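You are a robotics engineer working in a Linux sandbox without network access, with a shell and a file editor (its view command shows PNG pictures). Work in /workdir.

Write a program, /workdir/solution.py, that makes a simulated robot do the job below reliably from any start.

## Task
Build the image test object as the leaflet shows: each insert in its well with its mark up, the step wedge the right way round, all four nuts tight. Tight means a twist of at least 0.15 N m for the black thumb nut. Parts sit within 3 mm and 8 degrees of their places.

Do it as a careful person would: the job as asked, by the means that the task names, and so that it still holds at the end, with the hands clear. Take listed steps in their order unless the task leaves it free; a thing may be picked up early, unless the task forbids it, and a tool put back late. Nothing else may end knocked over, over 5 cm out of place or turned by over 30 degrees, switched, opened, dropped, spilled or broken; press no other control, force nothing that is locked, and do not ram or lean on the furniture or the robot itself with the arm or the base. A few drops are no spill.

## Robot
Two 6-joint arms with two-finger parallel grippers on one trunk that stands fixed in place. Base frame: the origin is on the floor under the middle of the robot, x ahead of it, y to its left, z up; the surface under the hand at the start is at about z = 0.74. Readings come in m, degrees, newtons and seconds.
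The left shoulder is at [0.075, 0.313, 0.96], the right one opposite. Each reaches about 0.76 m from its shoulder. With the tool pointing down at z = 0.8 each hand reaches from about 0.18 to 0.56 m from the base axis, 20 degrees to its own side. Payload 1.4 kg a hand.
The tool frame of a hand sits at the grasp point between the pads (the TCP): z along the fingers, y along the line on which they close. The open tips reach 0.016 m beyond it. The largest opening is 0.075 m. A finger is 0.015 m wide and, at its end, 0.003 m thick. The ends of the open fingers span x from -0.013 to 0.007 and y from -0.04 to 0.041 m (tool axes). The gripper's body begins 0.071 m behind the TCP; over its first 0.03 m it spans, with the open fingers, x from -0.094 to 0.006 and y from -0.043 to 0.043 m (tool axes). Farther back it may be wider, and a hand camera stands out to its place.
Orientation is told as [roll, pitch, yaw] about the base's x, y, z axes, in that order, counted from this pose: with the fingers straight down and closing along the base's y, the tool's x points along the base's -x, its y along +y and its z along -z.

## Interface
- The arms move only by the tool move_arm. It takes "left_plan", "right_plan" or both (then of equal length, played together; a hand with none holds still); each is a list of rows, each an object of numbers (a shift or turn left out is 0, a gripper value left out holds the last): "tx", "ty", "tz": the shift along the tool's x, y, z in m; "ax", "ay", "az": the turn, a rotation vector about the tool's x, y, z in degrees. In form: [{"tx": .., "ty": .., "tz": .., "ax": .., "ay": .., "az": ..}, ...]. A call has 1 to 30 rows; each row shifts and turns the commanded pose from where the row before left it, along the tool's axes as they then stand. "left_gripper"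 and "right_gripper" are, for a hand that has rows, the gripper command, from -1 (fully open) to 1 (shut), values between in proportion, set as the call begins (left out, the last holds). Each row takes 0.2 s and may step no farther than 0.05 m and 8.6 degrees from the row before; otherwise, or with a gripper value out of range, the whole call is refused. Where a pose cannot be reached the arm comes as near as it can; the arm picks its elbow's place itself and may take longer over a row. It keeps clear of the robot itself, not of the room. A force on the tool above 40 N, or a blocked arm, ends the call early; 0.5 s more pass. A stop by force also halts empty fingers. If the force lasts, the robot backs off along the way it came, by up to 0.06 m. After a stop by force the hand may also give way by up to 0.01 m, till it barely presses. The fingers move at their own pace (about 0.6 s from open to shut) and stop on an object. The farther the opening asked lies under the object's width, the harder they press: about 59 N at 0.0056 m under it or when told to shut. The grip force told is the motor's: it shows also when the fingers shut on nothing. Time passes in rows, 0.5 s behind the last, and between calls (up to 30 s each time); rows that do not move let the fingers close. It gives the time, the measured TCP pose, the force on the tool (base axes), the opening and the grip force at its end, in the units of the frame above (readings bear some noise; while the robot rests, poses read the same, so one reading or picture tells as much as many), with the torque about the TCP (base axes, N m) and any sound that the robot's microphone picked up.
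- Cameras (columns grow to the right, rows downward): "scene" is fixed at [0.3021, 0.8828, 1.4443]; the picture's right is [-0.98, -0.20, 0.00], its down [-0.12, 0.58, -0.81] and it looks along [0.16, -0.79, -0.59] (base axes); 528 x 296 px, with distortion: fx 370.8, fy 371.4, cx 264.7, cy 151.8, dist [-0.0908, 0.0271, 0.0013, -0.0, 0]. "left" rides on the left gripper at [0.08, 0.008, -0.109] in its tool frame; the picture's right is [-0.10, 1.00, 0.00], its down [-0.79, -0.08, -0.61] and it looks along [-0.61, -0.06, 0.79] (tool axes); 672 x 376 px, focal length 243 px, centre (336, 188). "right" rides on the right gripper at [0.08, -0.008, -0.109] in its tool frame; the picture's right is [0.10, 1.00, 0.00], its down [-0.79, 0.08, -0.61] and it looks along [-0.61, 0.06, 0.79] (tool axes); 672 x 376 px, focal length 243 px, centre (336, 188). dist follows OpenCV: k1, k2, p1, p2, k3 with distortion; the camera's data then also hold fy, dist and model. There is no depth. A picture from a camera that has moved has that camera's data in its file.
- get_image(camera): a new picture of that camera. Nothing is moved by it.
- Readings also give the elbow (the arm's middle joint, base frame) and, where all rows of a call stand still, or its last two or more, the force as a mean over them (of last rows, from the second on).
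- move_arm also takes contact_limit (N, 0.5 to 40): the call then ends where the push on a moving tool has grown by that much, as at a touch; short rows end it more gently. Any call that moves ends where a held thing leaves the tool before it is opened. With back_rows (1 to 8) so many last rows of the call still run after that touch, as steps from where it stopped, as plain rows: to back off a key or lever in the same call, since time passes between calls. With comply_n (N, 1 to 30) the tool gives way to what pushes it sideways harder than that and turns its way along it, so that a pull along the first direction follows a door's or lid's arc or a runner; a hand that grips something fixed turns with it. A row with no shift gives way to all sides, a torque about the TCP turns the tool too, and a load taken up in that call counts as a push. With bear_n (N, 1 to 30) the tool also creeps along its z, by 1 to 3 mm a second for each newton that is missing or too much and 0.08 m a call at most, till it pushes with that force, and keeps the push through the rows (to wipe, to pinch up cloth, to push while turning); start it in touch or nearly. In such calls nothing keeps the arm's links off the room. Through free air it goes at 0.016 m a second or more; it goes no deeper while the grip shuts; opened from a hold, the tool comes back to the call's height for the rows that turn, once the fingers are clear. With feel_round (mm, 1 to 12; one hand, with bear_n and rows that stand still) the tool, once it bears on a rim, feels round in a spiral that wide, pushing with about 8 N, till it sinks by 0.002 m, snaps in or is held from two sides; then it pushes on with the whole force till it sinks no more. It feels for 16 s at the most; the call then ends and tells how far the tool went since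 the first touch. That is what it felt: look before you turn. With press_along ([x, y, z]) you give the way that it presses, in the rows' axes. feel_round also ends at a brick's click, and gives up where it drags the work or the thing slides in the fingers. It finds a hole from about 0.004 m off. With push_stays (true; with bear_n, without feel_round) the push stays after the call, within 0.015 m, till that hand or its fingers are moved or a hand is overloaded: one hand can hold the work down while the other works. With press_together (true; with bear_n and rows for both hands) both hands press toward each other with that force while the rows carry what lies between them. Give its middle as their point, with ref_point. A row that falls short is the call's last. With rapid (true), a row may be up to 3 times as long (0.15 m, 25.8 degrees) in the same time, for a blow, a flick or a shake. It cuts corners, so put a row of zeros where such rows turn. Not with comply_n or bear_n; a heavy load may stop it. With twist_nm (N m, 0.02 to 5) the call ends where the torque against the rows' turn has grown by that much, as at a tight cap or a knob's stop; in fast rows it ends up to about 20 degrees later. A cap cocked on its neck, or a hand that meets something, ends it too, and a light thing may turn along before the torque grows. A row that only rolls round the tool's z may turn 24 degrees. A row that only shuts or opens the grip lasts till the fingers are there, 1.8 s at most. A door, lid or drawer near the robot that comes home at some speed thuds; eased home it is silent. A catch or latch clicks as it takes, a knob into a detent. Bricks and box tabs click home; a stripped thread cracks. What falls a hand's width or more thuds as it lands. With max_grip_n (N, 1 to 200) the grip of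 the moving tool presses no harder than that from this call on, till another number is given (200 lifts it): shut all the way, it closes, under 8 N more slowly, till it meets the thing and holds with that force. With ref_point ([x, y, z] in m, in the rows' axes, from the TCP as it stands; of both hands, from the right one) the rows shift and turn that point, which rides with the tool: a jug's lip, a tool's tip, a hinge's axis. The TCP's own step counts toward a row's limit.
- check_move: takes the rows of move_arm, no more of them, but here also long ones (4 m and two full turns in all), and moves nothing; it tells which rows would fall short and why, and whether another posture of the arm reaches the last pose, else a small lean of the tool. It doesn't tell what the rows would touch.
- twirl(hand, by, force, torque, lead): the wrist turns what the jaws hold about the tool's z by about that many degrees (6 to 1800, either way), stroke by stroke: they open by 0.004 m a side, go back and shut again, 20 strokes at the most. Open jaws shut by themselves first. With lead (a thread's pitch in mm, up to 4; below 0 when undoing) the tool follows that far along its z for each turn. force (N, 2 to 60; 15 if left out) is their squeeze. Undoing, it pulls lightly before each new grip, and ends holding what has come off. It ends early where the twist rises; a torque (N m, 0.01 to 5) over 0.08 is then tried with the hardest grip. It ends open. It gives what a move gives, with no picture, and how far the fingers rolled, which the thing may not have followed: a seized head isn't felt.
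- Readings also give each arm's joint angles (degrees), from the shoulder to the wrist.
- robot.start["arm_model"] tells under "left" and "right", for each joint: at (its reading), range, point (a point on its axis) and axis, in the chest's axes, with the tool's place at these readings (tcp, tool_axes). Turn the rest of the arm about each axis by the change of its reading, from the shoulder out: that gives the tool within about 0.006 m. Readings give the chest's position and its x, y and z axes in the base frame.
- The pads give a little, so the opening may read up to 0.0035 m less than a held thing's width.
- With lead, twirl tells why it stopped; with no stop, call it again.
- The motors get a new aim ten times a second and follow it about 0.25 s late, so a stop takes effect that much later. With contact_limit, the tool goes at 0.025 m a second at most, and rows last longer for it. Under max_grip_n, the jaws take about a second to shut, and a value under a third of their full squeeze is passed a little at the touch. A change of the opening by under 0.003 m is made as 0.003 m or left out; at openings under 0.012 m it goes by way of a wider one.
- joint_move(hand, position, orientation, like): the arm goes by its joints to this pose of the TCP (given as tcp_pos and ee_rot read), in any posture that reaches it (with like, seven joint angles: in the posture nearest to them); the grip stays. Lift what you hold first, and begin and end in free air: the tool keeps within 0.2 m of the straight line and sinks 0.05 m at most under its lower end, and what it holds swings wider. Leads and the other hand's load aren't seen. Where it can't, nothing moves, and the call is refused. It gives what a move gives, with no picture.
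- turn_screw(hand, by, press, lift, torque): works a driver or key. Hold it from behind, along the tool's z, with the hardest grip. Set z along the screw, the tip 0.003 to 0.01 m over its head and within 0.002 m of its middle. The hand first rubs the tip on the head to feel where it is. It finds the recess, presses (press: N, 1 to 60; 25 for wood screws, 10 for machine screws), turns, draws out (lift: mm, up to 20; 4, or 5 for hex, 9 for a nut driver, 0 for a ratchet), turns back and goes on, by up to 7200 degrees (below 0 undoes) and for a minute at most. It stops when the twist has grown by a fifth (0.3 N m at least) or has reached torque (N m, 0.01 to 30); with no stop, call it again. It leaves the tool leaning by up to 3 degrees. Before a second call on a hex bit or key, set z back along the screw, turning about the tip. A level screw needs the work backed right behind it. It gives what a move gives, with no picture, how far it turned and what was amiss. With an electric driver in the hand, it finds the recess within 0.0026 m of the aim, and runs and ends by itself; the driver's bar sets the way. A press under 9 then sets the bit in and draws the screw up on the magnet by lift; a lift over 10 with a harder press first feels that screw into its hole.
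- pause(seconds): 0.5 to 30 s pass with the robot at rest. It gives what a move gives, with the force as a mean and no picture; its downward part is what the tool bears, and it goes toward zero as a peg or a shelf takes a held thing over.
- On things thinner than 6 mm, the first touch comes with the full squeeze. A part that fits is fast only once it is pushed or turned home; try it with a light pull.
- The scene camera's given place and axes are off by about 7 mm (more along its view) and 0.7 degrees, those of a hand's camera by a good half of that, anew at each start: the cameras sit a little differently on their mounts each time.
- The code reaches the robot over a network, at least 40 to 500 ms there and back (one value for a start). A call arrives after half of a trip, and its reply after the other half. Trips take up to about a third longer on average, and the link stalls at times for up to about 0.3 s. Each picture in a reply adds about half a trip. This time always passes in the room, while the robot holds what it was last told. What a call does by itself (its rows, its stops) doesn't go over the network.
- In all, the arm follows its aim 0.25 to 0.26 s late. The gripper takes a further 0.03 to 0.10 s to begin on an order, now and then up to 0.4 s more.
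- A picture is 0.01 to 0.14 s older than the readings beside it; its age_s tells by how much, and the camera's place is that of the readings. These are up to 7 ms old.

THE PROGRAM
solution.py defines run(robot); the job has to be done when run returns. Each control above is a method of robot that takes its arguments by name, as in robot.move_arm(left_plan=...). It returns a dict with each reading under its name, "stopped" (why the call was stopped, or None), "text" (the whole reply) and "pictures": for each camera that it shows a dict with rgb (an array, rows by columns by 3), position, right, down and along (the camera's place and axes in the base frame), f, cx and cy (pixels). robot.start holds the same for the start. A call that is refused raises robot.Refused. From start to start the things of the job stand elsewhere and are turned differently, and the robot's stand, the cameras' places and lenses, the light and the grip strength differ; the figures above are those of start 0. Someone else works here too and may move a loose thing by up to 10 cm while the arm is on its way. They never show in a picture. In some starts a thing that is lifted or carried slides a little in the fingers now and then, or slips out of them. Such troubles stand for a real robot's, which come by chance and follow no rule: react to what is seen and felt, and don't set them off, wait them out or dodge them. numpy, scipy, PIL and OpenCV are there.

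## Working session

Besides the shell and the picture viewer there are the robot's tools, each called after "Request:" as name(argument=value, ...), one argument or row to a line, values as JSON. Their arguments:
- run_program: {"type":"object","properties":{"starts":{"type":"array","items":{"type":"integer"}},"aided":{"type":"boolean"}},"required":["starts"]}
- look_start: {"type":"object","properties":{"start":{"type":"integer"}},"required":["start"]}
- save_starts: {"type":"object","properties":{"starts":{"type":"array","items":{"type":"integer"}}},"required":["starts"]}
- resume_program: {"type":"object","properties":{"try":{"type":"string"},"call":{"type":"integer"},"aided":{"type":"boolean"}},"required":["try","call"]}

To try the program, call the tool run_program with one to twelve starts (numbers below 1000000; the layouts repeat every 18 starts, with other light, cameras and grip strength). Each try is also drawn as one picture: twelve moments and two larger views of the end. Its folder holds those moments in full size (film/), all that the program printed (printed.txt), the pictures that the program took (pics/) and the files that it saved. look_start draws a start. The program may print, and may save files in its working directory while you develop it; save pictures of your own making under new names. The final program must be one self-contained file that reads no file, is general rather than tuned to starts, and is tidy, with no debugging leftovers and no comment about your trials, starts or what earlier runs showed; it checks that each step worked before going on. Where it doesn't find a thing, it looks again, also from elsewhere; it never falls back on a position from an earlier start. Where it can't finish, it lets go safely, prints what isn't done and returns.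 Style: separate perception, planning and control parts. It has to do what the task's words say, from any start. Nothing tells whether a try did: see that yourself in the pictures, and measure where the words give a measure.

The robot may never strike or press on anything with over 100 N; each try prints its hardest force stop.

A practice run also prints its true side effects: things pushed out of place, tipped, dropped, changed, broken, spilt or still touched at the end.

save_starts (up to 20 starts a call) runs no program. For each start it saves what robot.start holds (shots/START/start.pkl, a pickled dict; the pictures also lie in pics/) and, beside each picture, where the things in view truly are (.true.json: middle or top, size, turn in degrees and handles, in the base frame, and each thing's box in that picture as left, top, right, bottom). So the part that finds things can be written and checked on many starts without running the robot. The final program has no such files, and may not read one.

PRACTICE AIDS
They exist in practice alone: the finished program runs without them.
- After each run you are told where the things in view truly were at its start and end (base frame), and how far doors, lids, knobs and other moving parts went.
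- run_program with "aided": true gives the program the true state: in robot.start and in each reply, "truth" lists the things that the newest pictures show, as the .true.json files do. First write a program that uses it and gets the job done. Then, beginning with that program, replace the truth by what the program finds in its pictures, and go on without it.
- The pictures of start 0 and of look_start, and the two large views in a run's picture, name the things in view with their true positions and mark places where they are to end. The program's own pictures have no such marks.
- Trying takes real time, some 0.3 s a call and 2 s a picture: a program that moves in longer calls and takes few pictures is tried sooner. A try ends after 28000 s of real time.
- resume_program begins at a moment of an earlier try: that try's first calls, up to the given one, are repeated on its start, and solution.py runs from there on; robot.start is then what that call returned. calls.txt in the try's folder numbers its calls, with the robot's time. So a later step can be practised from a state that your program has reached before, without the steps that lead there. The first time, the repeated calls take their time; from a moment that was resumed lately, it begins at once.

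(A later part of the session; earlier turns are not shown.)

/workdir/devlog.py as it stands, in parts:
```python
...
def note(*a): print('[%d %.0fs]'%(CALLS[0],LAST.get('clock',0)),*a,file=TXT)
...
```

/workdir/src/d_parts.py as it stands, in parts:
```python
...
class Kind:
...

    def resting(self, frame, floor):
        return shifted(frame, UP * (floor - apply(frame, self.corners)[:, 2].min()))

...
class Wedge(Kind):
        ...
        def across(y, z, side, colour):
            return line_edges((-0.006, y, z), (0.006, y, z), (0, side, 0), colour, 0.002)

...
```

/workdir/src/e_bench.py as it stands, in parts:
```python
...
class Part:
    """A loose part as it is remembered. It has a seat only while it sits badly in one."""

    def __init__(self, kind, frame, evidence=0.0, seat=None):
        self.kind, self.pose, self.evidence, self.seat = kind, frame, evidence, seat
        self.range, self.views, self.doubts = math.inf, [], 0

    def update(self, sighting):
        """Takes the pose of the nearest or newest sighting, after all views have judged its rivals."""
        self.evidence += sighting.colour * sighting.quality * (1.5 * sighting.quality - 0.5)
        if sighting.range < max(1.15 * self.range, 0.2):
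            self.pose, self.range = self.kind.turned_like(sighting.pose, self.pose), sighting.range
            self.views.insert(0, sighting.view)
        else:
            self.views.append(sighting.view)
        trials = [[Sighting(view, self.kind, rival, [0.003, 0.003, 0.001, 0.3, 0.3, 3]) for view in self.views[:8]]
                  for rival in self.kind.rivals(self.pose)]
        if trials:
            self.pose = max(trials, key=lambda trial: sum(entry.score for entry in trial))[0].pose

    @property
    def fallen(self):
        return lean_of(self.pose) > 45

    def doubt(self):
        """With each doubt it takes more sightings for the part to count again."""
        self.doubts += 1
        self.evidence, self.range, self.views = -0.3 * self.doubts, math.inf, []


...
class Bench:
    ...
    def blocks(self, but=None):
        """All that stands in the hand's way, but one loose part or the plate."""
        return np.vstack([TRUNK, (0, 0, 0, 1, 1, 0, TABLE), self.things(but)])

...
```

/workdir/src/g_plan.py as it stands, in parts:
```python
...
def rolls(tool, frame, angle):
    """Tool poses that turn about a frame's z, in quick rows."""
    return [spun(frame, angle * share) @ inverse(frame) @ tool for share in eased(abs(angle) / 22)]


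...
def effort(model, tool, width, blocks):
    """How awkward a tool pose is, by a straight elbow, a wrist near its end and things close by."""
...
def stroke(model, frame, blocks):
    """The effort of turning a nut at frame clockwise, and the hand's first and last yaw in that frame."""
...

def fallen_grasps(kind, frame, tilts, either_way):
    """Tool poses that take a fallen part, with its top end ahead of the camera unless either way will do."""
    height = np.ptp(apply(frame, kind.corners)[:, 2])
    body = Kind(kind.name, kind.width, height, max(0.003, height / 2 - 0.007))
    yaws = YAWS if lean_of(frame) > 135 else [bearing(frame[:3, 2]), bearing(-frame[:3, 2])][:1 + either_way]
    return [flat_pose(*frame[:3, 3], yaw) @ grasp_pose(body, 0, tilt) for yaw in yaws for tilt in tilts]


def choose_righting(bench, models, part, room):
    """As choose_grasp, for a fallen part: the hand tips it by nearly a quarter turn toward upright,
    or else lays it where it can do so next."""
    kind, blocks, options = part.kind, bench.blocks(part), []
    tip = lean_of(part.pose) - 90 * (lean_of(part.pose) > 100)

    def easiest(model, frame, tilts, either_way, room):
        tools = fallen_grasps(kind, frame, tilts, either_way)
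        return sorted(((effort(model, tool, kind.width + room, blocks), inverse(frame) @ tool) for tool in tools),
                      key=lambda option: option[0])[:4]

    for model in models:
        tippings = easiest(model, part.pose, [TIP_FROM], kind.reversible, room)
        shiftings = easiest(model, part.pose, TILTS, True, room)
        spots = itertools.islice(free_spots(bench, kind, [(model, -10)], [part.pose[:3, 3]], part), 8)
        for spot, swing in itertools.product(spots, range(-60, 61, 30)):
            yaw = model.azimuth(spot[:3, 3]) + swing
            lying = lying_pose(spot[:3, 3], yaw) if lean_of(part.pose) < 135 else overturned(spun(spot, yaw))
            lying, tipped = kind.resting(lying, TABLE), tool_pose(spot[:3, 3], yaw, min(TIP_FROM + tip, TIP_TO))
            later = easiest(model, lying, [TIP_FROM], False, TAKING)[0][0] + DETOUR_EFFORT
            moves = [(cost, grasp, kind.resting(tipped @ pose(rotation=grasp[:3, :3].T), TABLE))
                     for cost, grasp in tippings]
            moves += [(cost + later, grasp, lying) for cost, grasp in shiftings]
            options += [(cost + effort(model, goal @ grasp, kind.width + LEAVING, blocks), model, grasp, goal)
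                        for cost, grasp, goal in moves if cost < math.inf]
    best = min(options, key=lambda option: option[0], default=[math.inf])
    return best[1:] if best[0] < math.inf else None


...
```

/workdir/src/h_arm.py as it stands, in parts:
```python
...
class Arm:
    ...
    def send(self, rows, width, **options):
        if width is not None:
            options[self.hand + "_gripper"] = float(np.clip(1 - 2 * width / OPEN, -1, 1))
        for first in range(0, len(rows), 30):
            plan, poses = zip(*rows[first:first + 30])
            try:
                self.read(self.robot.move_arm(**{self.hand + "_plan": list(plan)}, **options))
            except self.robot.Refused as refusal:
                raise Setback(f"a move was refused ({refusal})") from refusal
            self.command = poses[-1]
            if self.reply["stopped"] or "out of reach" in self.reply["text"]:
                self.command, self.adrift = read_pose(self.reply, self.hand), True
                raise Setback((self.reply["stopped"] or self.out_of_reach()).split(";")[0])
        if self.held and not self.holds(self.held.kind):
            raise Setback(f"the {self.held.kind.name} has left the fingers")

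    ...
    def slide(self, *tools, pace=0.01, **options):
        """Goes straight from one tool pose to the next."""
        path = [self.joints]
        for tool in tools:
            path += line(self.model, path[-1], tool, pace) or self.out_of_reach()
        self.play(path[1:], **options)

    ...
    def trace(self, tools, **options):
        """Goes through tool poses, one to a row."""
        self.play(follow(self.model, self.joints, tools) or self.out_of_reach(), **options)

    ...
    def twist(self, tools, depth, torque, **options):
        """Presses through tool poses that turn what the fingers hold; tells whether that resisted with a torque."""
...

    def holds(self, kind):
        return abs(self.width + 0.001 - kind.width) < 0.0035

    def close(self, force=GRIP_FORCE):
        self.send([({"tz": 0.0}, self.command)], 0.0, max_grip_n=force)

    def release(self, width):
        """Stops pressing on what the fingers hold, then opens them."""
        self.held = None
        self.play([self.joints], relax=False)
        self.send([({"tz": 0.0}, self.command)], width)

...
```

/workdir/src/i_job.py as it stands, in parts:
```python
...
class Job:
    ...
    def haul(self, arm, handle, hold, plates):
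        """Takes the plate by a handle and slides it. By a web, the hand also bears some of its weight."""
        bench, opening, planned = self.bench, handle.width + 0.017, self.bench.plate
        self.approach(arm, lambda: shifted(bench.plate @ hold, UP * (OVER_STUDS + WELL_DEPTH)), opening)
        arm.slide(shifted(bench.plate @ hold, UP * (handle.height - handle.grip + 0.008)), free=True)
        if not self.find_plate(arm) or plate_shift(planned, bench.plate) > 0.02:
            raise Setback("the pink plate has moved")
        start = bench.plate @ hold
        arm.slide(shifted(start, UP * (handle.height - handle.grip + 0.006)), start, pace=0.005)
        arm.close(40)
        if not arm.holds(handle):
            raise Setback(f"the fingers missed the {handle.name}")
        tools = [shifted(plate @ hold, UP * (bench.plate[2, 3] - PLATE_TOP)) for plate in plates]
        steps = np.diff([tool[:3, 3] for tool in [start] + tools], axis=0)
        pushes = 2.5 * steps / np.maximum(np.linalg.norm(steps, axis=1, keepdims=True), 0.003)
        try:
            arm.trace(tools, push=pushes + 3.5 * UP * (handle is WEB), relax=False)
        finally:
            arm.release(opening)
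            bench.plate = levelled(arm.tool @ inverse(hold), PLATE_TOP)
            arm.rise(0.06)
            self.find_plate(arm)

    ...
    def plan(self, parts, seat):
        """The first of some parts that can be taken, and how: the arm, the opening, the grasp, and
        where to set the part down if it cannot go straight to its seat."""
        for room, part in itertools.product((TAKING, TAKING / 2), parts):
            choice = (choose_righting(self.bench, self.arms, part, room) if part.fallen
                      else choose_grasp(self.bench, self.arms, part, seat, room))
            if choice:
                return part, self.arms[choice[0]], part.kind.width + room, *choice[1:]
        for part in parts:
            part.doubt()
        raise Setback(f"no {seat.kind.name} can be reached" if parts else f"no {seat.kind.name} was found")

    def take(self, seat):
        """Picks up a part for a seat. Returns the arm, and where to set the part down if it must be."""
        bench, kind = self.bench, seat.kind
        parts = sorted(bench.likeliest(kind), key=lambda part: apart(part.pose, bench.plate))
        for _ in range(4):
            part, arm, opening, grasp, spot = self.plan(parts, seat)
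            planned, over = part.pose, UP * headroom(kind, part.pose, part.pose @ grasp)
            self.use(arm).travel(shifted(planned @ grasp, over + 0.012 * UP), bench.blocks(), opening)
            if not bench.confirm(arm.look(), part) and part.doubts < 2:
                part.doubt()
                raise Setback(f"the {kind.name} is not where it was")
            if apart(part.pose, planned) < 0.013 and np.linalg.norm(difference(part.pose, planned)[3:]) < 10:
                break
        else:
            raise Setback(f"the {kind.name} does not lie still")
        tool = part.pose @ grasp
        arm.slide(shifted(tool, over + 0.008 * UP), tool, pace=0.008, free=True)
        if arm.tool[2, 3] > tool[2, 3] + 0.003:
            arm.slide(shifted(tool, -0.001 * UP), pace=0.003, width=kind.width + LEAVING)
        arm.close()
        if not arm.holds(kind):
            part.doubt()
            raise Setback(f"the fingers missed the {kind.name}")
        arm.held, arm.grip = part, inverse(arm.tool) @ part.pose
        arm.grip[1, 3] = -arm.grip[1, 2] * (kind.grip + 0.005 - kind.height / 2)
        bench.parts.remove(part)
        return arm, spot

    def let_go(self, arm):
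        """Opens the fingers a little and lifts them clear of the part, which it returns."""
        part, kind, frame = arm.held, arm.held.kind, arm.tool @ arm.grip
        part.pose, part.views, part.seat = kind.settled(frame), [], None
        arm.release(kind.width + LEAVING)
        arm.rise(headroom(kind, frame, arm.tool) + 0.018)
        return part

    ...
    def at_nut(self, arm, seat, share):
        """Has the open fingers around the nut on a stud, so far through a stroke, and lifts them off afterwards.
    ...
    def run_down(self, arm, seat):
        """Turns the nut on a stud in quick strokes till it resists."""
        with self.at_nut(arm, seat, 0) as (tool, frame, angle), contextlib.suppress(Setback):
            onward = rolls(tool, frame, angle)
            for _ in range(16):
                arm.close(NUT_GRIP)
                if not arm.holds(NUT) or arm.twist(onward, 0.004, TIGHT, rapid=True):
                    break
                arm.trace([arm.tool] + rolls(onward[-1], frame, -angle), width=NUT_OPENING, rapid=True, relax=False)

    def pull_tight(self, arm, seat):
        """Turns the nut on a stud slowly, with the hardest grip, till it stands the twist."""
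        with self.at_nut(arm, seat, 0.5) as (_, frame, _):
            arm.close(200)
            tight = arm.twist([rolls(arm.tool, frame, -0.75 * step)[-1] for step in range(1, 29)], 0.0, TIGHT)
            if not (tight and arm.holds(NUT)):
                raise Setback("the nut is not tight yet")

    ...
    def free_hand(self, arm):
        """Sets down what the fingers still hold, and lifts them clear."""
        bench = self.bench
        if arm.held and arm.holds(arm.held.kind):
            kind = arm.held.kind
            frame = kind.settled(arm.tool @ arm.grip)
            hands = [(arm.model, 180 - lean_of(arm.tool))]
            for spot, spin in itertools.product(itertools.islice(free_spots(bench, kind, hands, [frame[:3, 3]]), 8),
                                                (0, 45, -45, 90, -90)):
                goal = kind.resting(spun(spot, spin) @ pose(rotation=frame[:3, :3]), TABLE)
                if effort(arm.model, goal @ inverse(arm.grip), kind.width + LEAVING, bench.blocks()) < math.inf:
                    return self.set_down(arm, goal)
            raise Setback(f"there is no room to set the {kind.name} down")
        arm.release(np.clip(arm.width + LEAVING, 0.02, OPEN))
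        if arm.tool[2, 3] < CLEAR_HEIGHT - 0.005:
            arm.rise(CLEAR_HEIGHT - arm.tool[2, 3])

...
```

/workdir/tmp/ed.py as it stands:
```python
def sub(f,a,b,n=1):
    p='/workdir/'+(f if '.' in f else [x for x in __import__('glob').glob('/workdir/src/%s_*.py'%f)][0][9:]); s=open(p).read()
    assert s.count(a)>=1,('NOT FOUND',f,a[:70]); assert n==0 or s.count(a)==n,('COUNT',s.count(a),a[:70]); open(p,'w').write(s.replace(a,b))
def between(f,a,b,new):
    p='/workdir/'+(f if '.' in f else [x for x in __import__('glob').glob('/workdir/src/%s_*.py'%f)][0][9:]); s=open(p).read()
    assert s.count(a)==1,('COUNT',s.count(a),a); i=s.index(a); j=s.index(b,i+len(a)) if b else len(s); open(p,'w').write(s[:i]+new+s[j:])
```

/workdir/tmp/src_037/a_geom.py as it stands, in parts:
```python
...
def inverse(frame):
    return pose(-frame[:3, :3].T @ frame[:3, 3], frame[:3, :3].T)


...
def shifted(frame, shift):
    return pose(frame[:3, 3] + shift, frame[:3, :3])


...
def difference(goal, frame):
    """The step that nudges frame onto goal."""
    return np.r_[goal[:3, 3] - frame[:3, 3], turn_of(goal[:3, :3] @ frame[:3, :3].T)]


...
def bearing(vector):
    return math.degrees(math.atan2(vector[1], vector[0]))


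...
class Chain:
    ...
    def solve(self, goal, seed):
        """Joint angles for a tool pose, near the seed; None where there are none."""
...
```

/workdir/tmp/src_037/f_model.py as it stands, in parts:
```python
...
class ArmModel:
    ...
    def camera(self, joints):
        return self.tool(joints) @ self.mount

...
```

```bash
cd /workdir/tmp; cat > e26.py <<'E'
from ed import *
sub('d','''    def resting(self, frame, floor):''','''    def across(self, grasp):
        """What the fingers span with the tool at a pose in the part's frame."""
        return self.height if abs(grasp[2, 1]) > 0.7 else self.width

    def resting(self, frame, floor):''')
sub('g','''def fallen_grasps(kind, frame, tilts, either_way):
    """Tool poses that take a fallen part, with its top end ahead of the camera unless either way will do."""''',
'''def fallen_grasps(kind, frame, tilts, ways):
    """Tool poses that take a fallen part in so many ways round, the first with its top end ahead of the camera."""''')
sub('g','''[bearing(frame[:3, 2]), bearing(-frame[:3, 2])][:1 + either_way]''','''bearing(frame[:3, 2]) + np.arange(ways) * 360 / ways''')
sub('g','''    def easiest(model, frame, tilts, either_way, room):
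        tools = fallen_grasps(kind, frame, tilts, either_way)
        return sorted(((effort(model, tool, kind.width + room, blocks), inverse(frame) @ tool) for tool in tools),
                      key=lambda option: option[0])[:4]
''','''    def easiest(model, frame, tilts, ways, room):
        grasps = [inverse(frame) @ tool for tool in fallen_grasps(kind, frame, tilts, ways)]
        return sorted(((effort(model, frame @ grasp, kind.across(grasp) + room, blocks), grasp) for grasp in grasps),
                      key=lambda option: option[0])[:6]
''')
sub('g','[TIP_FROM], kind.reversible, room)','[TIP_FROM], 1 + kind.reversible, room)')
sub('g','TILTS, True, room)','TILTS, 4, room)')
sub('g','[TIP_FROM], False, TAKING)','[TIP_FROM], 1, TAKING)')
sub('g','''effort(model, goal @ grasp, kind.width + LEAVING, blocks), model, grasp, goal)''','''effort(model, goal @ grasp, kind.across(grasp) + LEAVING, blocks), model, grasp, goal)''')
sub('h','''    @property
    def load(self):''','''    @property
    def held_width(self):
        return self.held.kind.across(inverse(self.grip))

    @property
    def load(self):''')
sub('h','not self.holds(self.held.kind):','not self.holds(self.held_width):')
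sub('h','''    def holds(self, kind):
        return abs(self.width + 0.001 - kind.width) < 0.0035''','''    def holds(self, width):
        return abs(self.width + 0.001 - width) < 0.0035''')
sub('i','arm.holds(handle)','arm.holds(handle.width)')
sub('i','part.kind.width + room, *choice','part.kind.across(choice[1]) + room, *choice')
sub('i','''        tool = part.pose @ grasp
        arm.slide(shifted(tool, over''','''        tool, width = part.pose @ grasp, kind.across(grasp)
        arm.slide(shifted(tool, over''')
sub('i','''pace=0.003, width=kind.width + LEAVING)
        arm.close()
        if not arm.holds(kind):''','''pace=0.003, width=width + LEAVING)
        arm.close()
        if not arm.holds(width):''')
sub('i','''(kind.grip + 0.005 - kind.height / 2)
''','''(kind.grip + 0.005 - kind.height / 2) * (not part.fallen)
''')
sub('i','arm.release(kind.width + LEAVING)','arm.release(arm.held_width + LEAVING)')
sub('i','not arm.holds(NUT) or','not arm.holds(NUT.width) or')
sub('i','tight and arm.holds(NUT)','tight and arm.holds(NUT.width)')
sub('i','arm.held and arm.holds(arm.held.kind):','arm.held and arm.holds(arm.held_width):')
sub('i','inverse(arm.grip), kind.width + LEAVING, bench.blocks())','inverse(arm.grip), arm.held_width + LEAVING, bench.blocks())')
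E
python3 e26.py; cd ..; grep -n "holds(" src/*.py *.py | grep -v "^solution"; time ./r g13 038; rm -f dev.txt
```

```text
src/h_arm.py:105:        if self.held and not self.holds(self.held_width):
src/h_arm.py:163:    def holds(self, width):
src/i_job.py:146:        if not arm.holds(handle.width):
src/i_job.py:193:        if not arm.holds(width):
src/i_job.py:317:                if not arm.holds(NUT.width) or arm.twist(onward, 0.004, TIGHT, rapid=True):
src/i_job.py:326:            if not (tight and arm.holds(NUT.width)):
src/i_job.py:365:        if arm.held and arm.holds(arm.held_width):
asis cover-direct 6, insert-NONE 1, insert-direct 53, nut-direct 8, nut-relay 15, plug-direct 5, spacer-direct 24, wedge-direct 6, t 0.7
moved cover-direct 6, insert-direct 48, insert-relay 6, nut-direct 18, nut-relay 5, plug-direct 5, spacer-direct 21, spacer-relay 3, wedge-NONE 1, wedge-direct 1, wedge-relay 4, t 1.0
lying insert-NONE 2, insert-relay 52, nut-NONE 1, nut-relay 22, plug-relay 5, spacer-NONE 1, spacer-relay 23, t 0.5
over insert-NONE 1, insert-relay 53, nut-relay 23, t 2.8
moved wedge [64.  9.]; lying nut [24. -1.]; lying insert [ 64. -29.]; lying spacer [66.  1.]; lying insert [65. 33.]; over insert [ 66. -23.]; asis insert [64. 45.];
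real	3m52.182s
user	7m37.056s
sys	0m0.226s
```

```bash
cd /workdir; grep -n "probe" -B2 -A22 devlog.py | sed -n 1,70p; ./sl 040_start15 776 795 220 | cut -c1-220
```

```text
130-    for cam in ('scene',): LAST['get_image']=job.active.robot.get_image(camera=cam)
131-    note('DONE',len(job.done))
132:def probe(job):
133-    for seat in job.bench.seats[15:19]:
134-        frame,blocks=job.bench.plate@seat.frame,job.bench.blocks()
135-        arm=job.use(job.arms[min(job.arms,key=lambda m:stroke(m,frame,blocks)[0])])
136-        with job.at_nut(arm,seat,.5) as (_,frame,_):
137-            arm.close(200); t0=arm.tool; out=[]
138-            for a in (1,2,3,4,5,6,8,10,13,16):
139-                arm.trace([rolls(t0,frame,a)[-1]]*2,relax=False); out.append('%.1f:%.2f'%(difference(arm.tool,t0)[5],-arm.reply[arm.hand+'_wrist_torque'][2]))
140-            note('PROBE',*out)
141-
142-# ---- chaos: practice drops and plate moves
143-CH={'drops':set(),'move':None,'step':0,'rng':None}
144-def chaos_plan(robot,C):
145-    rng=CH['rng']=np.random.default_rng(int(robot.start['pictures']['scene']['rgb'].sum())+C.get('seed',0))
146-    CH['drops']={int(rng.choice(g)) for g in C['drops']}
147-    CH['move']=int(rng.choice(C['moves'])) if C.get('moves') else None
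148-    note('CHAOS plan',CH['drops'],CH['move'])
149-_play=Arm.play
150-def chaos_play(s,path,*a,**k):
151-    if s.held and CH['step'] in CH['drops'] and len(path)>7 and tag(1,1)=='travel':
152-        CH['drops'].discard(CH['step']); cut=int(CH['rng'].integers(2,len(path)-2)); name=s.held.kind.name
153-        rows=s.rows(s.commands(path[:cut+2],0.,False)[0],1); s.send(rows[:cut],None); held,s.held=s.held,None
154-        s.send(rows[cut:],s.width+0.006); note('CHAOS drop',name,s.tool[:3,3]*100); s.close(); s.held=held
[778] move rise<at_nut 4 miss [2.1 1.9 -1.7 0.1 0.1 -0.1] w40.6 z830.1
[780] move travel<approach<at_nut 11 miss [1.6 -1.2 0.6 -0.1 -0. -0.1] w40.9 z832.0
[781] plate find_plate<approach n214 q0.64 d[0.4 -2.5 -0. -1. 0.3 0.1] err[-0.1 -3.8 -0.2 -0.3 0.4 0.]
[782] move slide<at_nut 6 miss [-0.8 0.2 -0.9 0.1 0.4 -0.3] w40.9 z804.3
[783] close w21.2 53.4
[784] move trace 2 miss [-0.5 0.1 -0. -0.1 0.1 -0.7] w21.2 z804.0
[785] move trace 2 miss [0. 0.4 -0.1 -0.1 0. -1.2] w21.2 z804.0
[786] move trace 2 miss [-0.1 0.3 -0.1 -0. 0.1 -1.6] w21.2 z803.9
[787] move trace 2 miss [-0.3 0.2 -0.1 -0.2 0.1 -1.2] w21.2 z803.9
[788] move trace 2 miss [-0. 0.5 -0.1 -0.3 -0. -1.1] w21.2 z804.0
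[789] move trace 2 miss [0.2 -0. -0.1 -0.1 0. -1.3] w21.2 z803.9
[790] move trace 2 miss [-0.1 0.2 -0.1 -0.3 0. -1.3] w21.2 z804.0
[791] move trace 2 miss [0.3 0.3 -0.1 -0.2 -0.1 -1.] w21.2 z804.0
[792] move trace 2 miss [-0.1 0.3 -0.1 -0.2 0.2 -0.6] w21.2 z804.0
[793] move trace 2 miss [0.4 0.3 -0.1 -0.2 -0. -0.8] w21.2 z804.0
[793] PROBE 0.3:0.13 0.8:0.18 1.4:0.21 2.8:0.15 3.8:0.18 4.7:0.13 6.7:0.16 9.0:0.15 12.4:0.11 15.2:0.16
```

```bash
cd /workdir; cat > tmp/h2.py <<'E'
import pickle,sys,re
import numpy as np
for run in sys.argv[1:]:
    L=pickle.load(open('runs/%s/log.pkl'%run,'rb'))
    print(run,type(L),len(L))
    e=L[-5]; print(type(e), [type(x) for x in e] if isinstance(e,(list,tuple)) else list(e))
    break
E
./r h2 040_start15; grep -n "pull_tight" runs/040_start15/dev.txt | cut -c1-260 | head -30; grep -n "twist" runs/040_start15/dev.txt | tail -12 | cut -c1-260
```

```text
040_start15 <class 'dict'> 4
499:[477 949s]   move slide<at_nut<pull_tight 6 miss [ 1.9  1.9 -0.4  0.1 -0.1 -0. ] w40.3 z803.2
502:[480 953s]   move release<at_nut<pull_tight 1 miss [-0.3  0.3 -0.   0.   0.  -0. ] w22.0 z803.0
503:[482 956s]   move rise<at_nut<pull_tight 4 miss [-0.7 -0.2 -1.5 -0.3  0.1  0.1] w40.0 z831.5
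561:[538 1081s]   move slide<at_nut<pull_tight 6 miss [ 1.5 -0.5  1.9  0.1 -0.3 -0.3] w40.0 z806.5
564:[541 1087s]   move release<at_nut<pull_tight 1 miss [-0.  0.  0. -0. -0. -0.] w21.2 z806.5
565:[543 1090s]   move rise<at_nut<pull_tight 4 miss [ 0.7  0.4 -0.5 -0.  -0.2  0.1] w40.0 z835.4
623:[599 1221s]   move slide<at_nut<pull_tight 6 miss [-0.4  0.2 -1.6 -0.1  0.2  0.1] w40.3 z802.1
626:[602 1226s]   move release<at_nut<pull_tight 1 miss [-0.   0.2 -0.   0.  -0.   0. ] w21.2 z801.9
627:[604 1229s]   move rise<at_nut<pull_tight 4 miss [ 0.8 -0.2 -2.5 -0.1  0.1  0. ] w40.3 z829.5
714:[690 1411s]   move slide<at_nut<pull_tight 6 miss [ 2.   0.4  0.3 -0.1 -0.2 -0. ] w40.3 z804.5
717:[693 1422s]   move release<at_nut<pull_tight 1 miss [ 0.1 -0.2  0.   0.   0.  -0.1] w22.6 z804.3
718:[695 1425s]   move rise<at_nut<pull_tight 4 miss [-0.1  0.  -0.1  0.1 -0.3 -0.1] w40.6 z834.3
671:[645 1315s]   move trace<press<twist 9 miss [-0.4 -0.4 -1.1 -0.2 -0.2  0.2] w22.6 z804.0
674:[648 1322s]   move trace<press<twist 9 miss [ 0.2 -1.8  0.5 -0.7 -0.4  0.3] w21.5 z805.6
677:[651 1328s]   move trace<press<twist 9 miss [ 0.4 -2.2 -0.  -0.5 -0.2  0.1] w22.6 z805.1
680:[654 1335s]   move trace<press<twist 9 miss [ 0.3 -1.5  0.1 -0.3 -0.3  0.1] w22.9 z805.3
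683:[657 1342s]   move trace<press<twist 9 miss [ 0.2 -1.9 -0.5 -0.6 -0.3  0.1] w21.5 z804.7
686:[660 1349s]   move trace<press<twist 9 miss [ 0.4 -1.9 -0.5 -0.4 -0.   0.4] w22.3 z804.6
689:[663 1355s]   move trace<press<twist 9 miss [ 0.1 -0.5 -0.3 -0.5 -0.1  0. ] w22.9 z804.8
692:[666 1362s]   move trace<press<twist 9 miss [ 0.3 -1.2  0.5 -0.3 -0.3 -0. ] w22.3 z805.6
695:[669 1369s]   move trace<press<twist 9 miss [ 0.1 -1.8 -0.1 -0.7 -0.4  0. ] w21.5 z805.0
698:[672 1376s]   move trace<press<twist 9 miss [ 0.3 -2.   0.2 -0.6 -0.1  0.4] w22.6 z805.3
701:[675 1383s]   move trace<press<twist 9 miss [ 0.1 -2.3 -0.6 -0.9 -0.3  0.1] w22.9 z804.5
704:[678 1390s]   move trace<press<twist 9 miss [-0.  -1.7 -0.6 -0.8 -0.4  1.2] w21.5 z804.5Traceback (most recent call last):
  File "<string>", line 1, in <module>
    import sys; sys.path[:0]=['/workdir','/workdir/src']; sys.argv=sys.argv[1:]; exec(open('tmp/'+sys.argv[0]+'.py').read())
                                                                                 ~~~~^^^^^^^^^^^^^^^^^^^^^^^^^^^^^^^^^^^^^^^
  File "<string>", line 6, in <module>
KeyError: -5
```

```bash
cd /workdir; cat dl.py | head -40; sed -n 1,45p devlog.py | cut -c1-220
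```

```text
"""dev: load logs"""
import sys,pickle,glob,time; sys.path[:0]=['/workdir','/workdir/src','/workdir/tmp']
from ov import crop,draw,ring,mont
import importlib,os
for f in sorted(os.listdir('/workdir/src')):
    if f.endswith('.py'): globals().update({k:v for k,v in vars(importlib.import_module(f[:-3])).items() if not k.startswith('__')})
np.set_printoptions(precision=2,suppress=True,linewidth=200)
MM=np.array([1e3]*3+[1]*3)
def load(run):
    D=pickle.load(open(sorted(glob.glob('/workdir/runs/%s*/log.pkl'%run))[0] if not run.endswith('pkl') else run,'rb'))
    for f in sorted(glob.glob('/workdir/runs/%s*/views*.pkl'%run)):
        if os.path.dirname(f)==os.path.dirname(sorted(glob.glob('/workdir/runs/%s*/log.pkl'%run))[0]): D['log']+=pickle.load(open(f,'rb'))
    for l in D['log']: l['rgb']=cv2.imdecode(l['png'],1)
    return D
def mkview(l,m=None,margin=3):
    cam,tool=(m.camera(l['q']),m.tool(l['q'])) if m else (l['cam'],l['tool'])
    v=View(dict(rgb=l['rgb'],f=l['f'],cx=336,cy=188),cam,l['gains']).without([apply(tool,s) for s in hand_solids(l['w'])],margin); v.tool=tool; v.l=l
    return v
def show(v): return (255*np.clip(v.image,0,1)**(1/2.6)).astype('u1')
NAMES={'fibre':BLUE,'speck':YELLOW,'mass':GREEN,'spacer':SPACER,'nut':NUT,'plug':PLUG,'wedge':WEDGE,'cover':COVER}
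def kind_of(t): return next((k for n,k in NAMES.items() if n in t['name']),None)
"""Development-only logging and checkpoints."""
import pickle, time, sys, os, cv2, numpy as np
from i_job import *
import i_job
np.set_printoptions(precision=1,suppress=True,linewidth=200)
LOG=[]; MOVES=[]; CALLS=[0]; LAST={}; MM=np.array([1e3]*3+[1]*3); TXT=open('dev.txt','a',buffering=1)
NAMES={'fibre':BLUE,'speck':YELLOW,'mass':GREEN,'spacer':SPACER,'nut':NUT,'plug':PLUG,'wedge':WEDGE,'cover':COVER}
def kind_of(t): return next((k for n,k in NAMES.items() if n in t['name']),None)
def note(*a): print('[%d %.0fs]'%(CALLS[0],LAST.get('clock',0)),*a,file=TXT)
class Spy:
    def __init__(s,r): s.r=r; s.start=r.start; s.Refused=r.Refused
    def __getattr__(s,n):
        f=getattr(s.r,n)
        def g(**k):
            CALLS[0]+=1; d=f(**k); LAST[n]=d
            if 'clock' in d: LAST['clock']=d['clock']
            if n!='get_image': MOVES.append(dict(call=CALLS[0],n=n,tag=tag(4,5),k={a:(len(b) if 'plan' in a else b) for a,b in k.items()},d={a:b for a,b in d.items() if a not in('pictures','truth')}))
            if d.get('stopped'): note('STOPPED',d['stopped'])
            if 'heard' in d.get('text','').lower() or 'sound' in d.get('text','').lower(): note('SOUND',[l for l in d['text'].splitlines() if 'heard' in l.lower() or 'sound' in l.lower()])
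            return d
        return g
def tag(skip,n=2):
    f=sys._getframe(1); out=[]
    while f:
        if f.f_code.co_filename.endswith(('i_job.py','h_arm.py')): out.append(f.f_code.co_name)
        f=f.f_back
    return '<'.join(out[:n])
def wrap_method(cls,name,after,before=None):
    old=getattr(cls,name)
    def new(s,*a,**k):
        b=before(s,*a,**k) if before else None
        r=old(s,*a,**k); after(s,r,b,*a,**k); return r
    setattr(cls,name,new)
def after_look(s,v,b,*a):
    d=LAST['get_image']; v.index=len(LOG)
    LOG.append(dict(tag=tag(1),h=s.hand,q=s.joints,w=s.width,png=cv2.imencode('.png',d['pictures'][s.hand]['rgb'])[1],f=v.focal,cam=v.camera,tool=s.tool,gains=s.gains,errors=s.model.errors,truth=d.get('truth'),call=CALLS
wrap_method(Arm,'look',after_look)
JOB=[None]
def truth_plate():
    for t in LAST['get_image'].get('truth') or []:
        if 'insert plate' in t['name']: LAST['tp']=flat_pose(*t['centre'][:2],PLATE_TOP,t['yaw'])
    return LAST.get('tp')
def after_track(s,f,b,v,*a):
    tp=truth_plate(); LOG[-1]['fit']=f and f.pose
    note(' plate',tag(1),f and 'n%d q%.2f'%(f.support,f.quality),f and b is not None and 'd'+str(difference(f.pose,b)*MM),f and tp is not None and 'err'+str(difference(f.pose,tp)*MM) or '')
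```

```bash
cd /workdir; cat > tmp/h2.py <<'E'
import pickle,sys,re,glob
import numpy as np
first=True
for f in sorted(sum([glob.glob('runs/%s*/log.pkl'%a) for a in sys.argv[1:]],[])):
    L=pickle.load(open(f,'rb')); M=L['moves']; out=[]
    for i,m in enumerate(M):
        if 'twist_nm' in m['k'] and not m['k'].get('rapid'):
            h='left' if 'left_plan' in m['k'] else 'right'; a,b,c=M[i-1]['d'],m['d'],M[i+1]['d']
            if first: print(b['stopped']); first=False
            out.append('%s %.1f° %.2f>%.2f>%.2f%s'%(h[0],b[h+'_ee_rot'][2]-a[h+'_ee_rot'][2],a[h+'_wrist_torque'][2],b[h+'_wrist_torque'][2],c[h+'_wrist_torque'][2],'' if b['stopped'] else ' NOSTOP'))
    print(f.split('/')[1][:12],' | '.join(out))
E
./r h2 036 037 040_start7 040_start15
```

```text
stopped in row 4 (right hand): the torque grew by the amount asked; the commanded pose is now the measured one
036_start10 r -0.1° 0.04>0.08>0.04 | r -0.4° -0.03>-0.03>0.04 | l -0.6° -0.02>-0.02>0.01 | l -12.5° -0.02>-0.07>0.03
036_start11 r -4.3° -0.04>-0.01>0.02 | r -0.2° 0.01>-0.02>0.05 | l -6.3° -0.03>-0.04>0.05 | r -0.7° 0.00>0.02>0.01
036_start12 r -0.3° -0.03>0.04>0.00 | r -20.3° -0.02>0.07>-0.03 NOSTOP | r -0.2° 0.07>0.06>0.13 | r -16.5° 0.01>-0.02>-0.02 | l -0.2° 0.05>-0.03>0.04
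036_start7 r -3.4° 0.04>0.00>-0.01 | r -0.7° 0.04>-0.04>0.04 | l -14.5° -0.01>-0.01>-0.02 | r -16.1° 0.02>0.00>0.01
036_start8 r -0.2° -0.01>-0.02>-0.02 | r -2.3° 0.13>0.03>0.03 | l -0.3° 0.03>0.02>0.00 | r -6.8° 0.08>0.08>0.13
036_start9 
037_start13 r -0.2° 0.01>0.01>0.05 | r -1.6° 0.08>0.09>0.05 | l -4.7° -0.06>0.01>-0.05 | r 0.0° 0.04>0.12>0.12
037_start14 r -0.1° 0.02>0.04>0.02 | r -1.0° -0.05>-0.01>0.01 | r -0.3° 0.03>-0.01>0.00 | l -1.5° 0.03>0.09>0.16
037_start15 r -1.5° -0.01>0.01>-0.04 | r -0.5° 0.02>0.08>0.08 | l 0.0° 0.03>0.11>0.08 | r -12.4° -0.04>0.00>-0.04
037_start16 
037_start17 r -0.6° -0.07>-0.05>-0.01 | r -9.9° -0.02>0.00>0.00 | r -0.1° 0.03>-0.02>-0.04 | l -9.0° 0.00>-0.02>-0.04
037_start9 r -0.3° 0.00>0.02>0.03 | r -1.6° 0.10>0.14>0.10 | l -6.2° -0.04>0.00>-0.02 | r -0.2° -0.02>0.06>0.05
040_start15 r -0.8° 0.05>0.01>0.06 | r -5.4° -0.06>-0.04>0.01 | r -2.6° -0.02>-0.01>0.04 | r -15.3° 0.03>-0.02>0.01
040_start7 l -0.3° -0.05>0.05>-0.04 | r -0.5° -0.02>0.02>0.04 | l -0.4° 0.11>0.14>0.20 | r -0.7° 0.02>-0.01>-0.01
```

```bash
cd /workdir; sed -n 100,131p devlog.py | cut -c1-240; cat tmp/x3.py; grep CHECK runs/040_start15/dev.txt | tail -3; cat build.py
```

```text
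class U(pickle.Unpickler):
    def persistent_load(s,i): return s.robot if i=='R' else KINDS[int(i[1:])]
def checkpoint(job,k):
    keep={p:p.views for p in job.bench.parts}
    for p in keep: p.views=[]
    with open('ck%02d.pkl'%k,'wb') as f: P(f).dump((job,CALLS[0]))
    for p in keep: p.views=keep[p]
    note('CHECKPOINT',k,'call',CALLS[0],'cpu %.0f'%time.process_time())
def restore(path,robot):
    u=U(open(path,'rb')); u.robot=robot; job,CALLS[0]=u.load(); b=job.bench; n=[b.seats.index(x) for x in b.filled]; b.seats=leaflet(); b.filled=[b.seats[i] for i in n]; job.done=list(b.filled)
    for a in job.arms.values():
        a.adrift=True; m=a.model
        if not hasattr(m,'known'): m.known=[(s,levelled(m.camera(t[-1][0])@t[-1][1],PLATE_TOP)) for t in m.tours for s in t]
    g=b.ground
    if not hasattr(g,'green'): d=g.__dict__; g.green,g.grey,g.seen=d.pop('bare')*1,d.pop('tray')*1,g.seen*1
    job.berth=getattr(job,'berth',b.plate if n else None)
    for p in b.parts: p.doubts=getattr(p,'doubts',0); p.seat=None
    if max([p.evidence for p in b.parts],default=0)>20:
        for p in b.parts: p.evidence/=50
        for k in KINDS:
            for p in [p for p in b.parts if p.kind is k and p not in b.likeliest(k)]: p.doubt()
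    return job
C_OLD=[0]
def save(**k):
    pickle.dump(dict(log=[],moves=MOVES,fr=FR,**k),open('log.pkl','wb'))
    for i in range(0,len(LOG),60): pickle.dump(LOG[i:i+60],open('views%02d.pkl'%(i//60),'wb'))

def final(job):
    """true errors of all seats, from the newest truth of each"""
    out=[]
    for cam in ('scene',): LAST['get_image']=job.active.robot.get_image(camera=cam)
    note('DONE',len(job.done))
b=job.bench; seat=b.seats[15]; arm=job.active; H=arm.hand
def tr(what):
    out=[]
    for cam in ('scene',H):
        T=robot.get_image(camera=cam)['truth']; c=(b.plate@seat.frame)[:3,3]
        out+=['%s %.1f z%.2f'%(t['name'][:5],t['yaw'],t['centre'][2]*1e3) for t in T if 'pink' in t['name'] or 'nut' in t['name'] and np.linalg.norm(t['centre']-c)<.04]
    note('EXP',what,out)
def tool(yaw,rise=0.): return b.plate@seat.frame@pose(rise*UP)@grasp_pose(NUT,yaw,0)
_,first,last=stroke(arm.model,b.plate@seat.frame,b.blocks()); mid=(first+last)/2
for force,angles in ((25,(2.4,)*5),(59,(1,1.5,2,2.4,2.4,2.4,3,3)),(59,(-1,-1.5,-2,-2.4,-2.4,-3,-3,-3,-3,-3))):
    job.approach(arm,lambda:tool(mid,.028),.04); tr('before'); arm.slide(tool(mid,.024),tool(mid),free=True); arm.close(force); frame=b.plate@seat.frame
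    for a in angles:
        t0=arm.tool; goal=rolls(t0,frame,-a)[-1]; arm.trace([goal]*2,relax=False)
        qc=arm.model.chain.solve(arm.command,arm.joints); J=arm.model.chain.jacobian(arm.joints)[1]; r=arm.reply
        tau=np.degrees(J[:3].T@r[H+'_contact_force'])+J[3:].T@r[H+'_wrist_torque']
        note('EXP',force,a,'went %.1f'%difference(t0,arm.tool)[5],'lag %.1f'%difference(arm.tool,goal)[5],'dq',(qc-arm.joints)[3:],'tau',tau[3:]*100,'Mz',r[H+'_wrist_torque'][2],'w',arm.width,r[H+'_gripper_force'])
    arm.release(.04); arm.slide(shifted(arm.tool,.04*UP)); tr('after')
[604 1229s] CHECKPOINT 19 call 604 cpu 100
[695 1425s] CHECKPOINT 20 call 695 cpu 107
[724 1480s] CHECKPOINT 21 call 724 cpu 113
"""build.py final|dev: writes solution.py"""
import sys,glob,re,shutil
if sys.argv[1]=='dev': shutil.copy('/workdir/tmp/dev_solution.py','/workdir/solution.py'); sys.exit()
parts=[re.sub(r'^from \w_\w+ import \*\n','',open(f).read(),flags=re.M).strip('\n') for f in sorted(glob.glob('/workdir/src/?_*.py'))]
open('/workdir/solution.py','w').write(open('/workdir/src/head.txt').read()+'\n\n\n'.join(parts)+'\n')
```

```bash
cd /workdir; cat > tmp/x4.py <<'E'
b=job.bench
def plate():
    T=robot.get_image(camera='scene')['truth']
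    return ['%.1f %s'%(t['yaw'],np.round(np.array(t['centre'][:2])*1e3,1)) for t in T if 'insert plate' in t['name']]
def run_(job,b,plate):
  for si,plan in ((18,(0.24,0.3,0.34,0.4)),(16,(0.3,0.34))):
    seat=b.seats[si]; frame,blocks=b.plate@seat.frame,b.blocks()
    arm=job.use(job.arms[min(job.arms,key=lambda m:stroke(m,frame,blocks)[0])]); H=arm.hand
    for torque in plan:
        for _ in range(3):
            with job.at_nut(arm,seat,.4) as (_,frame,_):
                arm.close(200); t0=arm.tool
                tight=arm.twist([rolls(arm.tool,frame,-1.0*s)[-1] for s in range(1,31)],0.0,torque)
                went=difference(arm.tool,t0)[5]
            note('EXP',si,torque,'tight',tight,'went %.1f'%went,plate())
            if tight: break
        with job.at_nut(arm,seat,.6) as (_,frame,_):
            arm.close(200); t0=arm.tool; out=[]
            for a in (1.5,2.5,3,3.5,4,4.5,5,6,8,10)+((14,18,22,26,30,35,40,45,50) if torque==plan[-1] else ()):
                arm.trace([rolls(t0,frame,a)[-1]]*2,relax=False); out.append('%.1f:%.2f'%(difference(arm.tool,t0)[5],-arm.reply[H+'_wrist_torque'][2]))
            note('EXP PROBE',*out)
globals().update(locals()); run_(job,b,plate)
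E
cp tmp/cfg.json tmp/cfg_chaos.json; echo '{"run":"040_start15","ck":21,"script":"x4"}' > tmp/cfg.json; cat tmp/dev_solution.py
```

```text
import sys, glob, json, traceback; sys.path[:0]=['/workdir','/workdir/src']
import devlog
from devlog import *
def run(robot):
    C=json.load(open('/workdir/tmp/cfg.json')); robot=Spy(robot); first=0
    if C.get('run'):
        first=C['ck']; job=restore(glob.glob('/workdir/runs/%s*/ck%02d.pkl'%(C['run'],first))[0],robot)
    else: job=Job(robot)
    JOB[0]=job
    if 'drops' in C: chaos_plan(robot,C)
    try:
        if C.get('script'): exec(open('/workdir/tmp/'+C['script']+'.py').read(),dict(globals(),job=job,robot=robot)); return
        for k,step in list(enumerate(job.steps()))[first:C.get('stop',99)]:
            chaos_step(job,k); step(); checkpoint(job,k+1)
        if C.get('probe'): probe(job)
    except Exception as e:
        note(traceback.format_exc()); print('FAILED',repr(e))
    finally:
        if not C.get('stop') and not C.get('script'): job.withdraw(); final(job)
        save(start=robot.start)
```

Request:
resume_program(
  try="040_start15",
  call=724,
  aided=true,
)

```text
start 15: the program ran to its end; ended at 1705 s after 181 calls; force stops 0; side effects: none; picture: runs/041_start15/film.png
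truly, at the start (base frame, m): pink insert plate middle [0.494, -0.076, 0.766], turned -93.0 degrees; blue fibre insert middle [0.545, 0.19, 0.758], turned -90.0 degrees; yellow speck insert middle [0.649, 0.256, 0.758], turned -90.0 degrees; green mass insert middle [0.597, 0.124, 0.758], turned -90.0 degrees; green mass insert middle [0.649, 0.19, 0.758], turned -90.0 degrees; blue fibre insert middle [0.597, 0.256, 0.758], turned -90.0 degrees; yellow speck insert middle [0.545, 0.124, 0.758], turned -90.0 degrees; yellow speck insert middle [0.597, 0.19, 0.758], turned -90.0 degrees; green mass insert middle [0.545, 0.256, 0.758], turned -90.0 degrees; blue fibre insert middle [0.649, 0.124, 0.758], turned -90.0 degrees; step wedge middle [0.441, 0.154, 0.758], turned 0.0 degrees; clear cover plate middle [0.545, -0.281, 0.753], turned -3.0 degrees; red contrast plug middle [0.307, -0.36, 0.751], turned -179.0 degrees; white spacer middle [0.493, 0.256, 0.753], turned -90.0 degrees; white spacer middle [0.493, 0.19, 0.753], turned -90.0 degrees; white spacer middle [0.493, 0.124, 0.753], turned -90.0 degrees
truly, at the end (base frame, m): pink insert plate middle [0.296, -0.131, 0.766], turned -93.0 degrees; blue fibre insert middle [0.337, -0.079, 0.764], turned -93.0 degrees; yellow speck insert middle [0.261, -0.074, 0.764], turned -159.0 degrees; green mass insert middle [0.333, -0.154, 0.764], turned -162.0 degrees; green mass insert middle [0.26, -0.112, 0.764], turned -153.0 degrees; blue fibre insert middle [0.257, -0.15, 0.764], turned 90.0 degrees; yellow speck insert middle [0.335, -0.116, 0.764], turned -165.0 degrees; yellow speck insert middle [0.295, -0.153, 0.764], turned -166.0 degrees; green mass insert middle [0.3, -0.077, 0.764], turned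 -30.0 degrees; blue fibre insert middle [0.297, -0.115, 0.764], turned -95.0 degrees; step wedge middle [0.293, -0.189, 0.764], turned -93.0 degrees; clear cover plate middle [0.296, -0.131, 0.788], turned -94.0 degrees; red contrast plug middle [0.295, -0.131, 0.796], turned 59.0 degrees; white spacer middle [0.237, -0.214, 0.77], turned -169.0 degrees; white spacer middle [0.345, -0.22, 0.77], turned -112.0 degrees; white spacer middle [0.247, -0.043, 0.77], turned -109.0 degrees
```

```bash
cd /workdir; grep "EXP\|SOUND" runs/041_start15/dev.txt | cut -c1-300
```

```text
[734 1496s] EXP 18 0.24 tight True went -8.6 ['-93.0 [ 296. -130.]']
[749 1513s] EXP PROBE 0.6:0.15 1.3:0.22 1.7:0.13 2.3:0.21 2.5:0.18 3.0:0.21 3.4:0.18 4.5:0.16 6.5:0.19 8.7:0.17
[761 1531s] EXP 18 0.3 tight True went -8.7 ['-93.0 [ 296. -130.]']
[776 1548s] EXP PROBE 0.3:0.10 1.0:0.17 1.4:0.16 2.0:0.16 2.5:0.18 3.1:0.17 3.5:0.15 4.4:0.22 6.8:0.14 8.6:0.16
[788 1567s] EXP 18 0.34 tight True went -12.2 ['-93.0 [ 296. -130.]']
[803 1584s] EXP PROBE 0.6:0.11 1.2:0.15 1.6:0.18 2.0:0.21 2.4:0.22 3.1:0.26 3.6:0.21 4.6:0.21 6.9:0.22 8.6:0.18
[815 1604s] EXP 18 0.4 tight True went -16.0 ['-93.0 [ 296. -130.]']
[839 1629s] EXP PROBE 0.5:0.19 1.2:0.30 1.7:0.13 2.0:0.21 2.5:0.26 2.9:0.18 3.2:0.24 4.0:0.23 6.0:0.28 8.3:0.18 12.3:0.16 16.4:0.17 21.0:0.18 25.4:0.06 29.5:0.05 34.8:0.07 39.7:0.05 44.7:0.05 49.9:0.01
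[851 1644s] EXP 16 0.3 tight True went -0.1 ['-93.0 [ 296. -131.]']
[866 1660s] EXP PROBE 0.4:0.19 1.1:0.25 1.4:0.24 1.8:0.27 2.5:0.28 2.8:0.31 3.4:0.25 4.3:0.26 6.6:0.22 8.7:0.20
[878 1675s] EXP 16 0.34 tight True went -0.8 ['-93.0 [ 296. -131.]']
[902 1701s] EXP PROBE 0.5:0.15 0.8:0.23 1.4:0.26 1.7:0.23 2.1:0.30 2.8:0.24 3.3:0.24 4.5:0.27 6.3:0.28 8.6:0.26 13.0:0.18 17.2:0.14 21.3:0.18 25.8:0.07 29.9:0.06 34.8:0.07 39.9:0.06 45.1:0.09 49.9:0.05
```

```bash
cd /workdir; cat > tmp/x4.py <<'E'
b=job.bench
def plate():
    T=robot.get_image(camera='scene')['truth']
    return ['%.1f %s'%(t['yaw'],np.round(np.array(t['centre'][:2])*1e3,1)) for t in T if 'insert plate' in t['name']]
def run_(job,b,plate):
  for si in (18,):
    seat=b.seats[si]; frame,blocks=b.plate@seat.frame,b.blocks()
    arm=job.use(job.arms[min(job.arms,key=lambda m:stroke(m,frame,blocks)[0])]); H=arm.hand
    with job.at_nut(arm,seat,.5) as (_,frame,_):
        arm.close(200); t0=arm.tool
        def sweep_(angles,tag):
            out=[]
            for a in angles:
                goal=rolls(t0,frame,a)[-1]; arm.trace([goal]*3,relax=False); qc=arm.model.chain.solve(arm.command,arm.joints)
                out.append('%.0f:%.2f/%.1f'%(difference(arm.tool,t0)[5],arm.reply[H+'_wrist_torque'][2],(qc-arm.joints)[5]))
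            note('EXP',tag,*out,plate())
        sweep_(range(4,41,4),'loosen')
        for tq in (0.24,0.24,0.32,0.32,0.4):
            t1=arm.tool; a0=difference(t1,t0)[5]
            tight=arm.twist([rolls(t1,frame,-1.0*s)[-1] for s in range(1,61)],0.0,tq); note('EXP twist',tq,tight,'at %.1f'%difference(arm.tool,t0)[5],plate())
        a0=int(difference(arm.tool,t0)[5])
        sweep_(range(a0+4,41,4),'loosen')
        sweep_(range(36,a0-12,-3),'tighten')
globals().update(locals()); run_(job,b,plate)
E
```

```text
(no output)
```

Request:
resume_program(
  try="040_start15",
  call=724,
  aided=true,
)

```text
start 15: the program ran to its end; ended at 1518 s after 19 calls; force stops 0; side effects: ip nut is still touched; picture: runs/042_start15/film.png
truly, at the start (base frame, m): pink insert plate middle [0.494, -0.076, 0.766], turned -93.0 degrees; blue fibre insert middle [0.545, 0.19, 0.758], turned -90.0 degrees; yellow speck insert middle [0.649, 0.256, 0.758], turned -90.0 degrees; green mass insert middle [0.597, 0.124, 0.758], turned -90.0 degrees; green mass insert middle [0.649, 0.19, 0.758], turned -90.0 degrees; blue fibre insert middle [0.597, 0.256, 0.758], turned -90.0 degrees; yellow speck insert middle [0.545, 0.124, 0.758], turned -90.0 degrees; yellow speck insert middle [0.597, 0.19, 0.758], turned -90.0 degrees; green mass insert middle [0.545, 0.256, 0.758], turned -90.0 degrees; blue fibre insert middle [0.649, 0.124, 0.758], turned -90.0 degrees; step wedge middle [0.441, 0.154, 0.758], turned 0.0 degrees; clear cover plate middle [0.545, -0.281, 0.753], turned -3.0 degrees; red contrast plug middle [0.307, -0.36, 0.751], turned -179.0 degrees; white spacer middle [0.493, 0.256, 0.753], turned -90.0 degrees; white spacer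 middle [0.493, 0.19, 0.753], turned -90.0 degrees; white spacer middle [0.493, 0.124, 0.753], turned -90.0 degrees
truly, at the end (base frame, m): pink insert plate middle [0.296, -0.13, 0.766], turned -93.0 degrees; blue fibre insert middle [0.337, -0.079, 0.764], turned -94.0 degrees; yellow speck insert middle [0.262, -0.073, 0.764], turned -159.0 degrees; green mass insert middle [0.333, -0.154, 0.764], turned -163.0 degrees; green mass insert middle [0.26, -0.111, 0.764], turned -153.0 degrees; blue fibre insert middle [0.257, -0.15, 0.764], turned 90.0 degrees; yellow speck insert middle [0.336, -0.116, 0.764], turned -165.0 degrees; yellow speck insert middle [0.295, -0.153, 0.764], turned -166.0 degrees; green mass insert middle [0.3, -0.077, 0.764], turned -30.0 degrees; blue fibre insert middle [0.297, -0.114, 0.764], turned -95.0 degrees; step wedge middle [0.293, -0.189, 0.764], turned -93.0 degrees; clear cover plate middle [0.296, -0.13, 0.788], turned -94.0 degrees; red contrast plug middle [0.295, -0.13, 0.795], turned 59.0 degrees; white spacer middle [0.237, -0.213, 0.77], turned -169.0 degrees; white spacer middle [0.345, -0.219, 0.77], turned -112.0 degrees; white spacer middle [0.356, -0.047, 0.77], turned -116.0 degrees
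FAILED OutOfReach('the right arm does not reach there')
```

```bash
cd /workdir; grep "EXP\|SOUND" runs/042_start15/dev.txt | cut -c1-600
```

```text
[740 1501s] EXP loosen 3:-0.17/-1.3 7:-0.14/-1.2 11:-0.10/-0.9 15:-0.06/-0.7 19:-0.05/-0.8 24:-0.09/-0.5 28:-0.09/-0.5 31:-0.06/-0.7 36:-0.03/-0.3 39:-0.04/-0.7 ['-93.0 [ 296. -130.]']
[743 1518s] EXP twist 0.24 True at -6.7 ['-93.0 [ 296. -130.]']
```

```bash
cd /workdir; sed -i 's/for s in range(1,61)/for s in range(1,61 if a0>20 else 25)/; s/at_nut(arm,seat,.5)/at_nut(arm,seat,.35)/' tmp/x4.py
```

```text
(no output)
```

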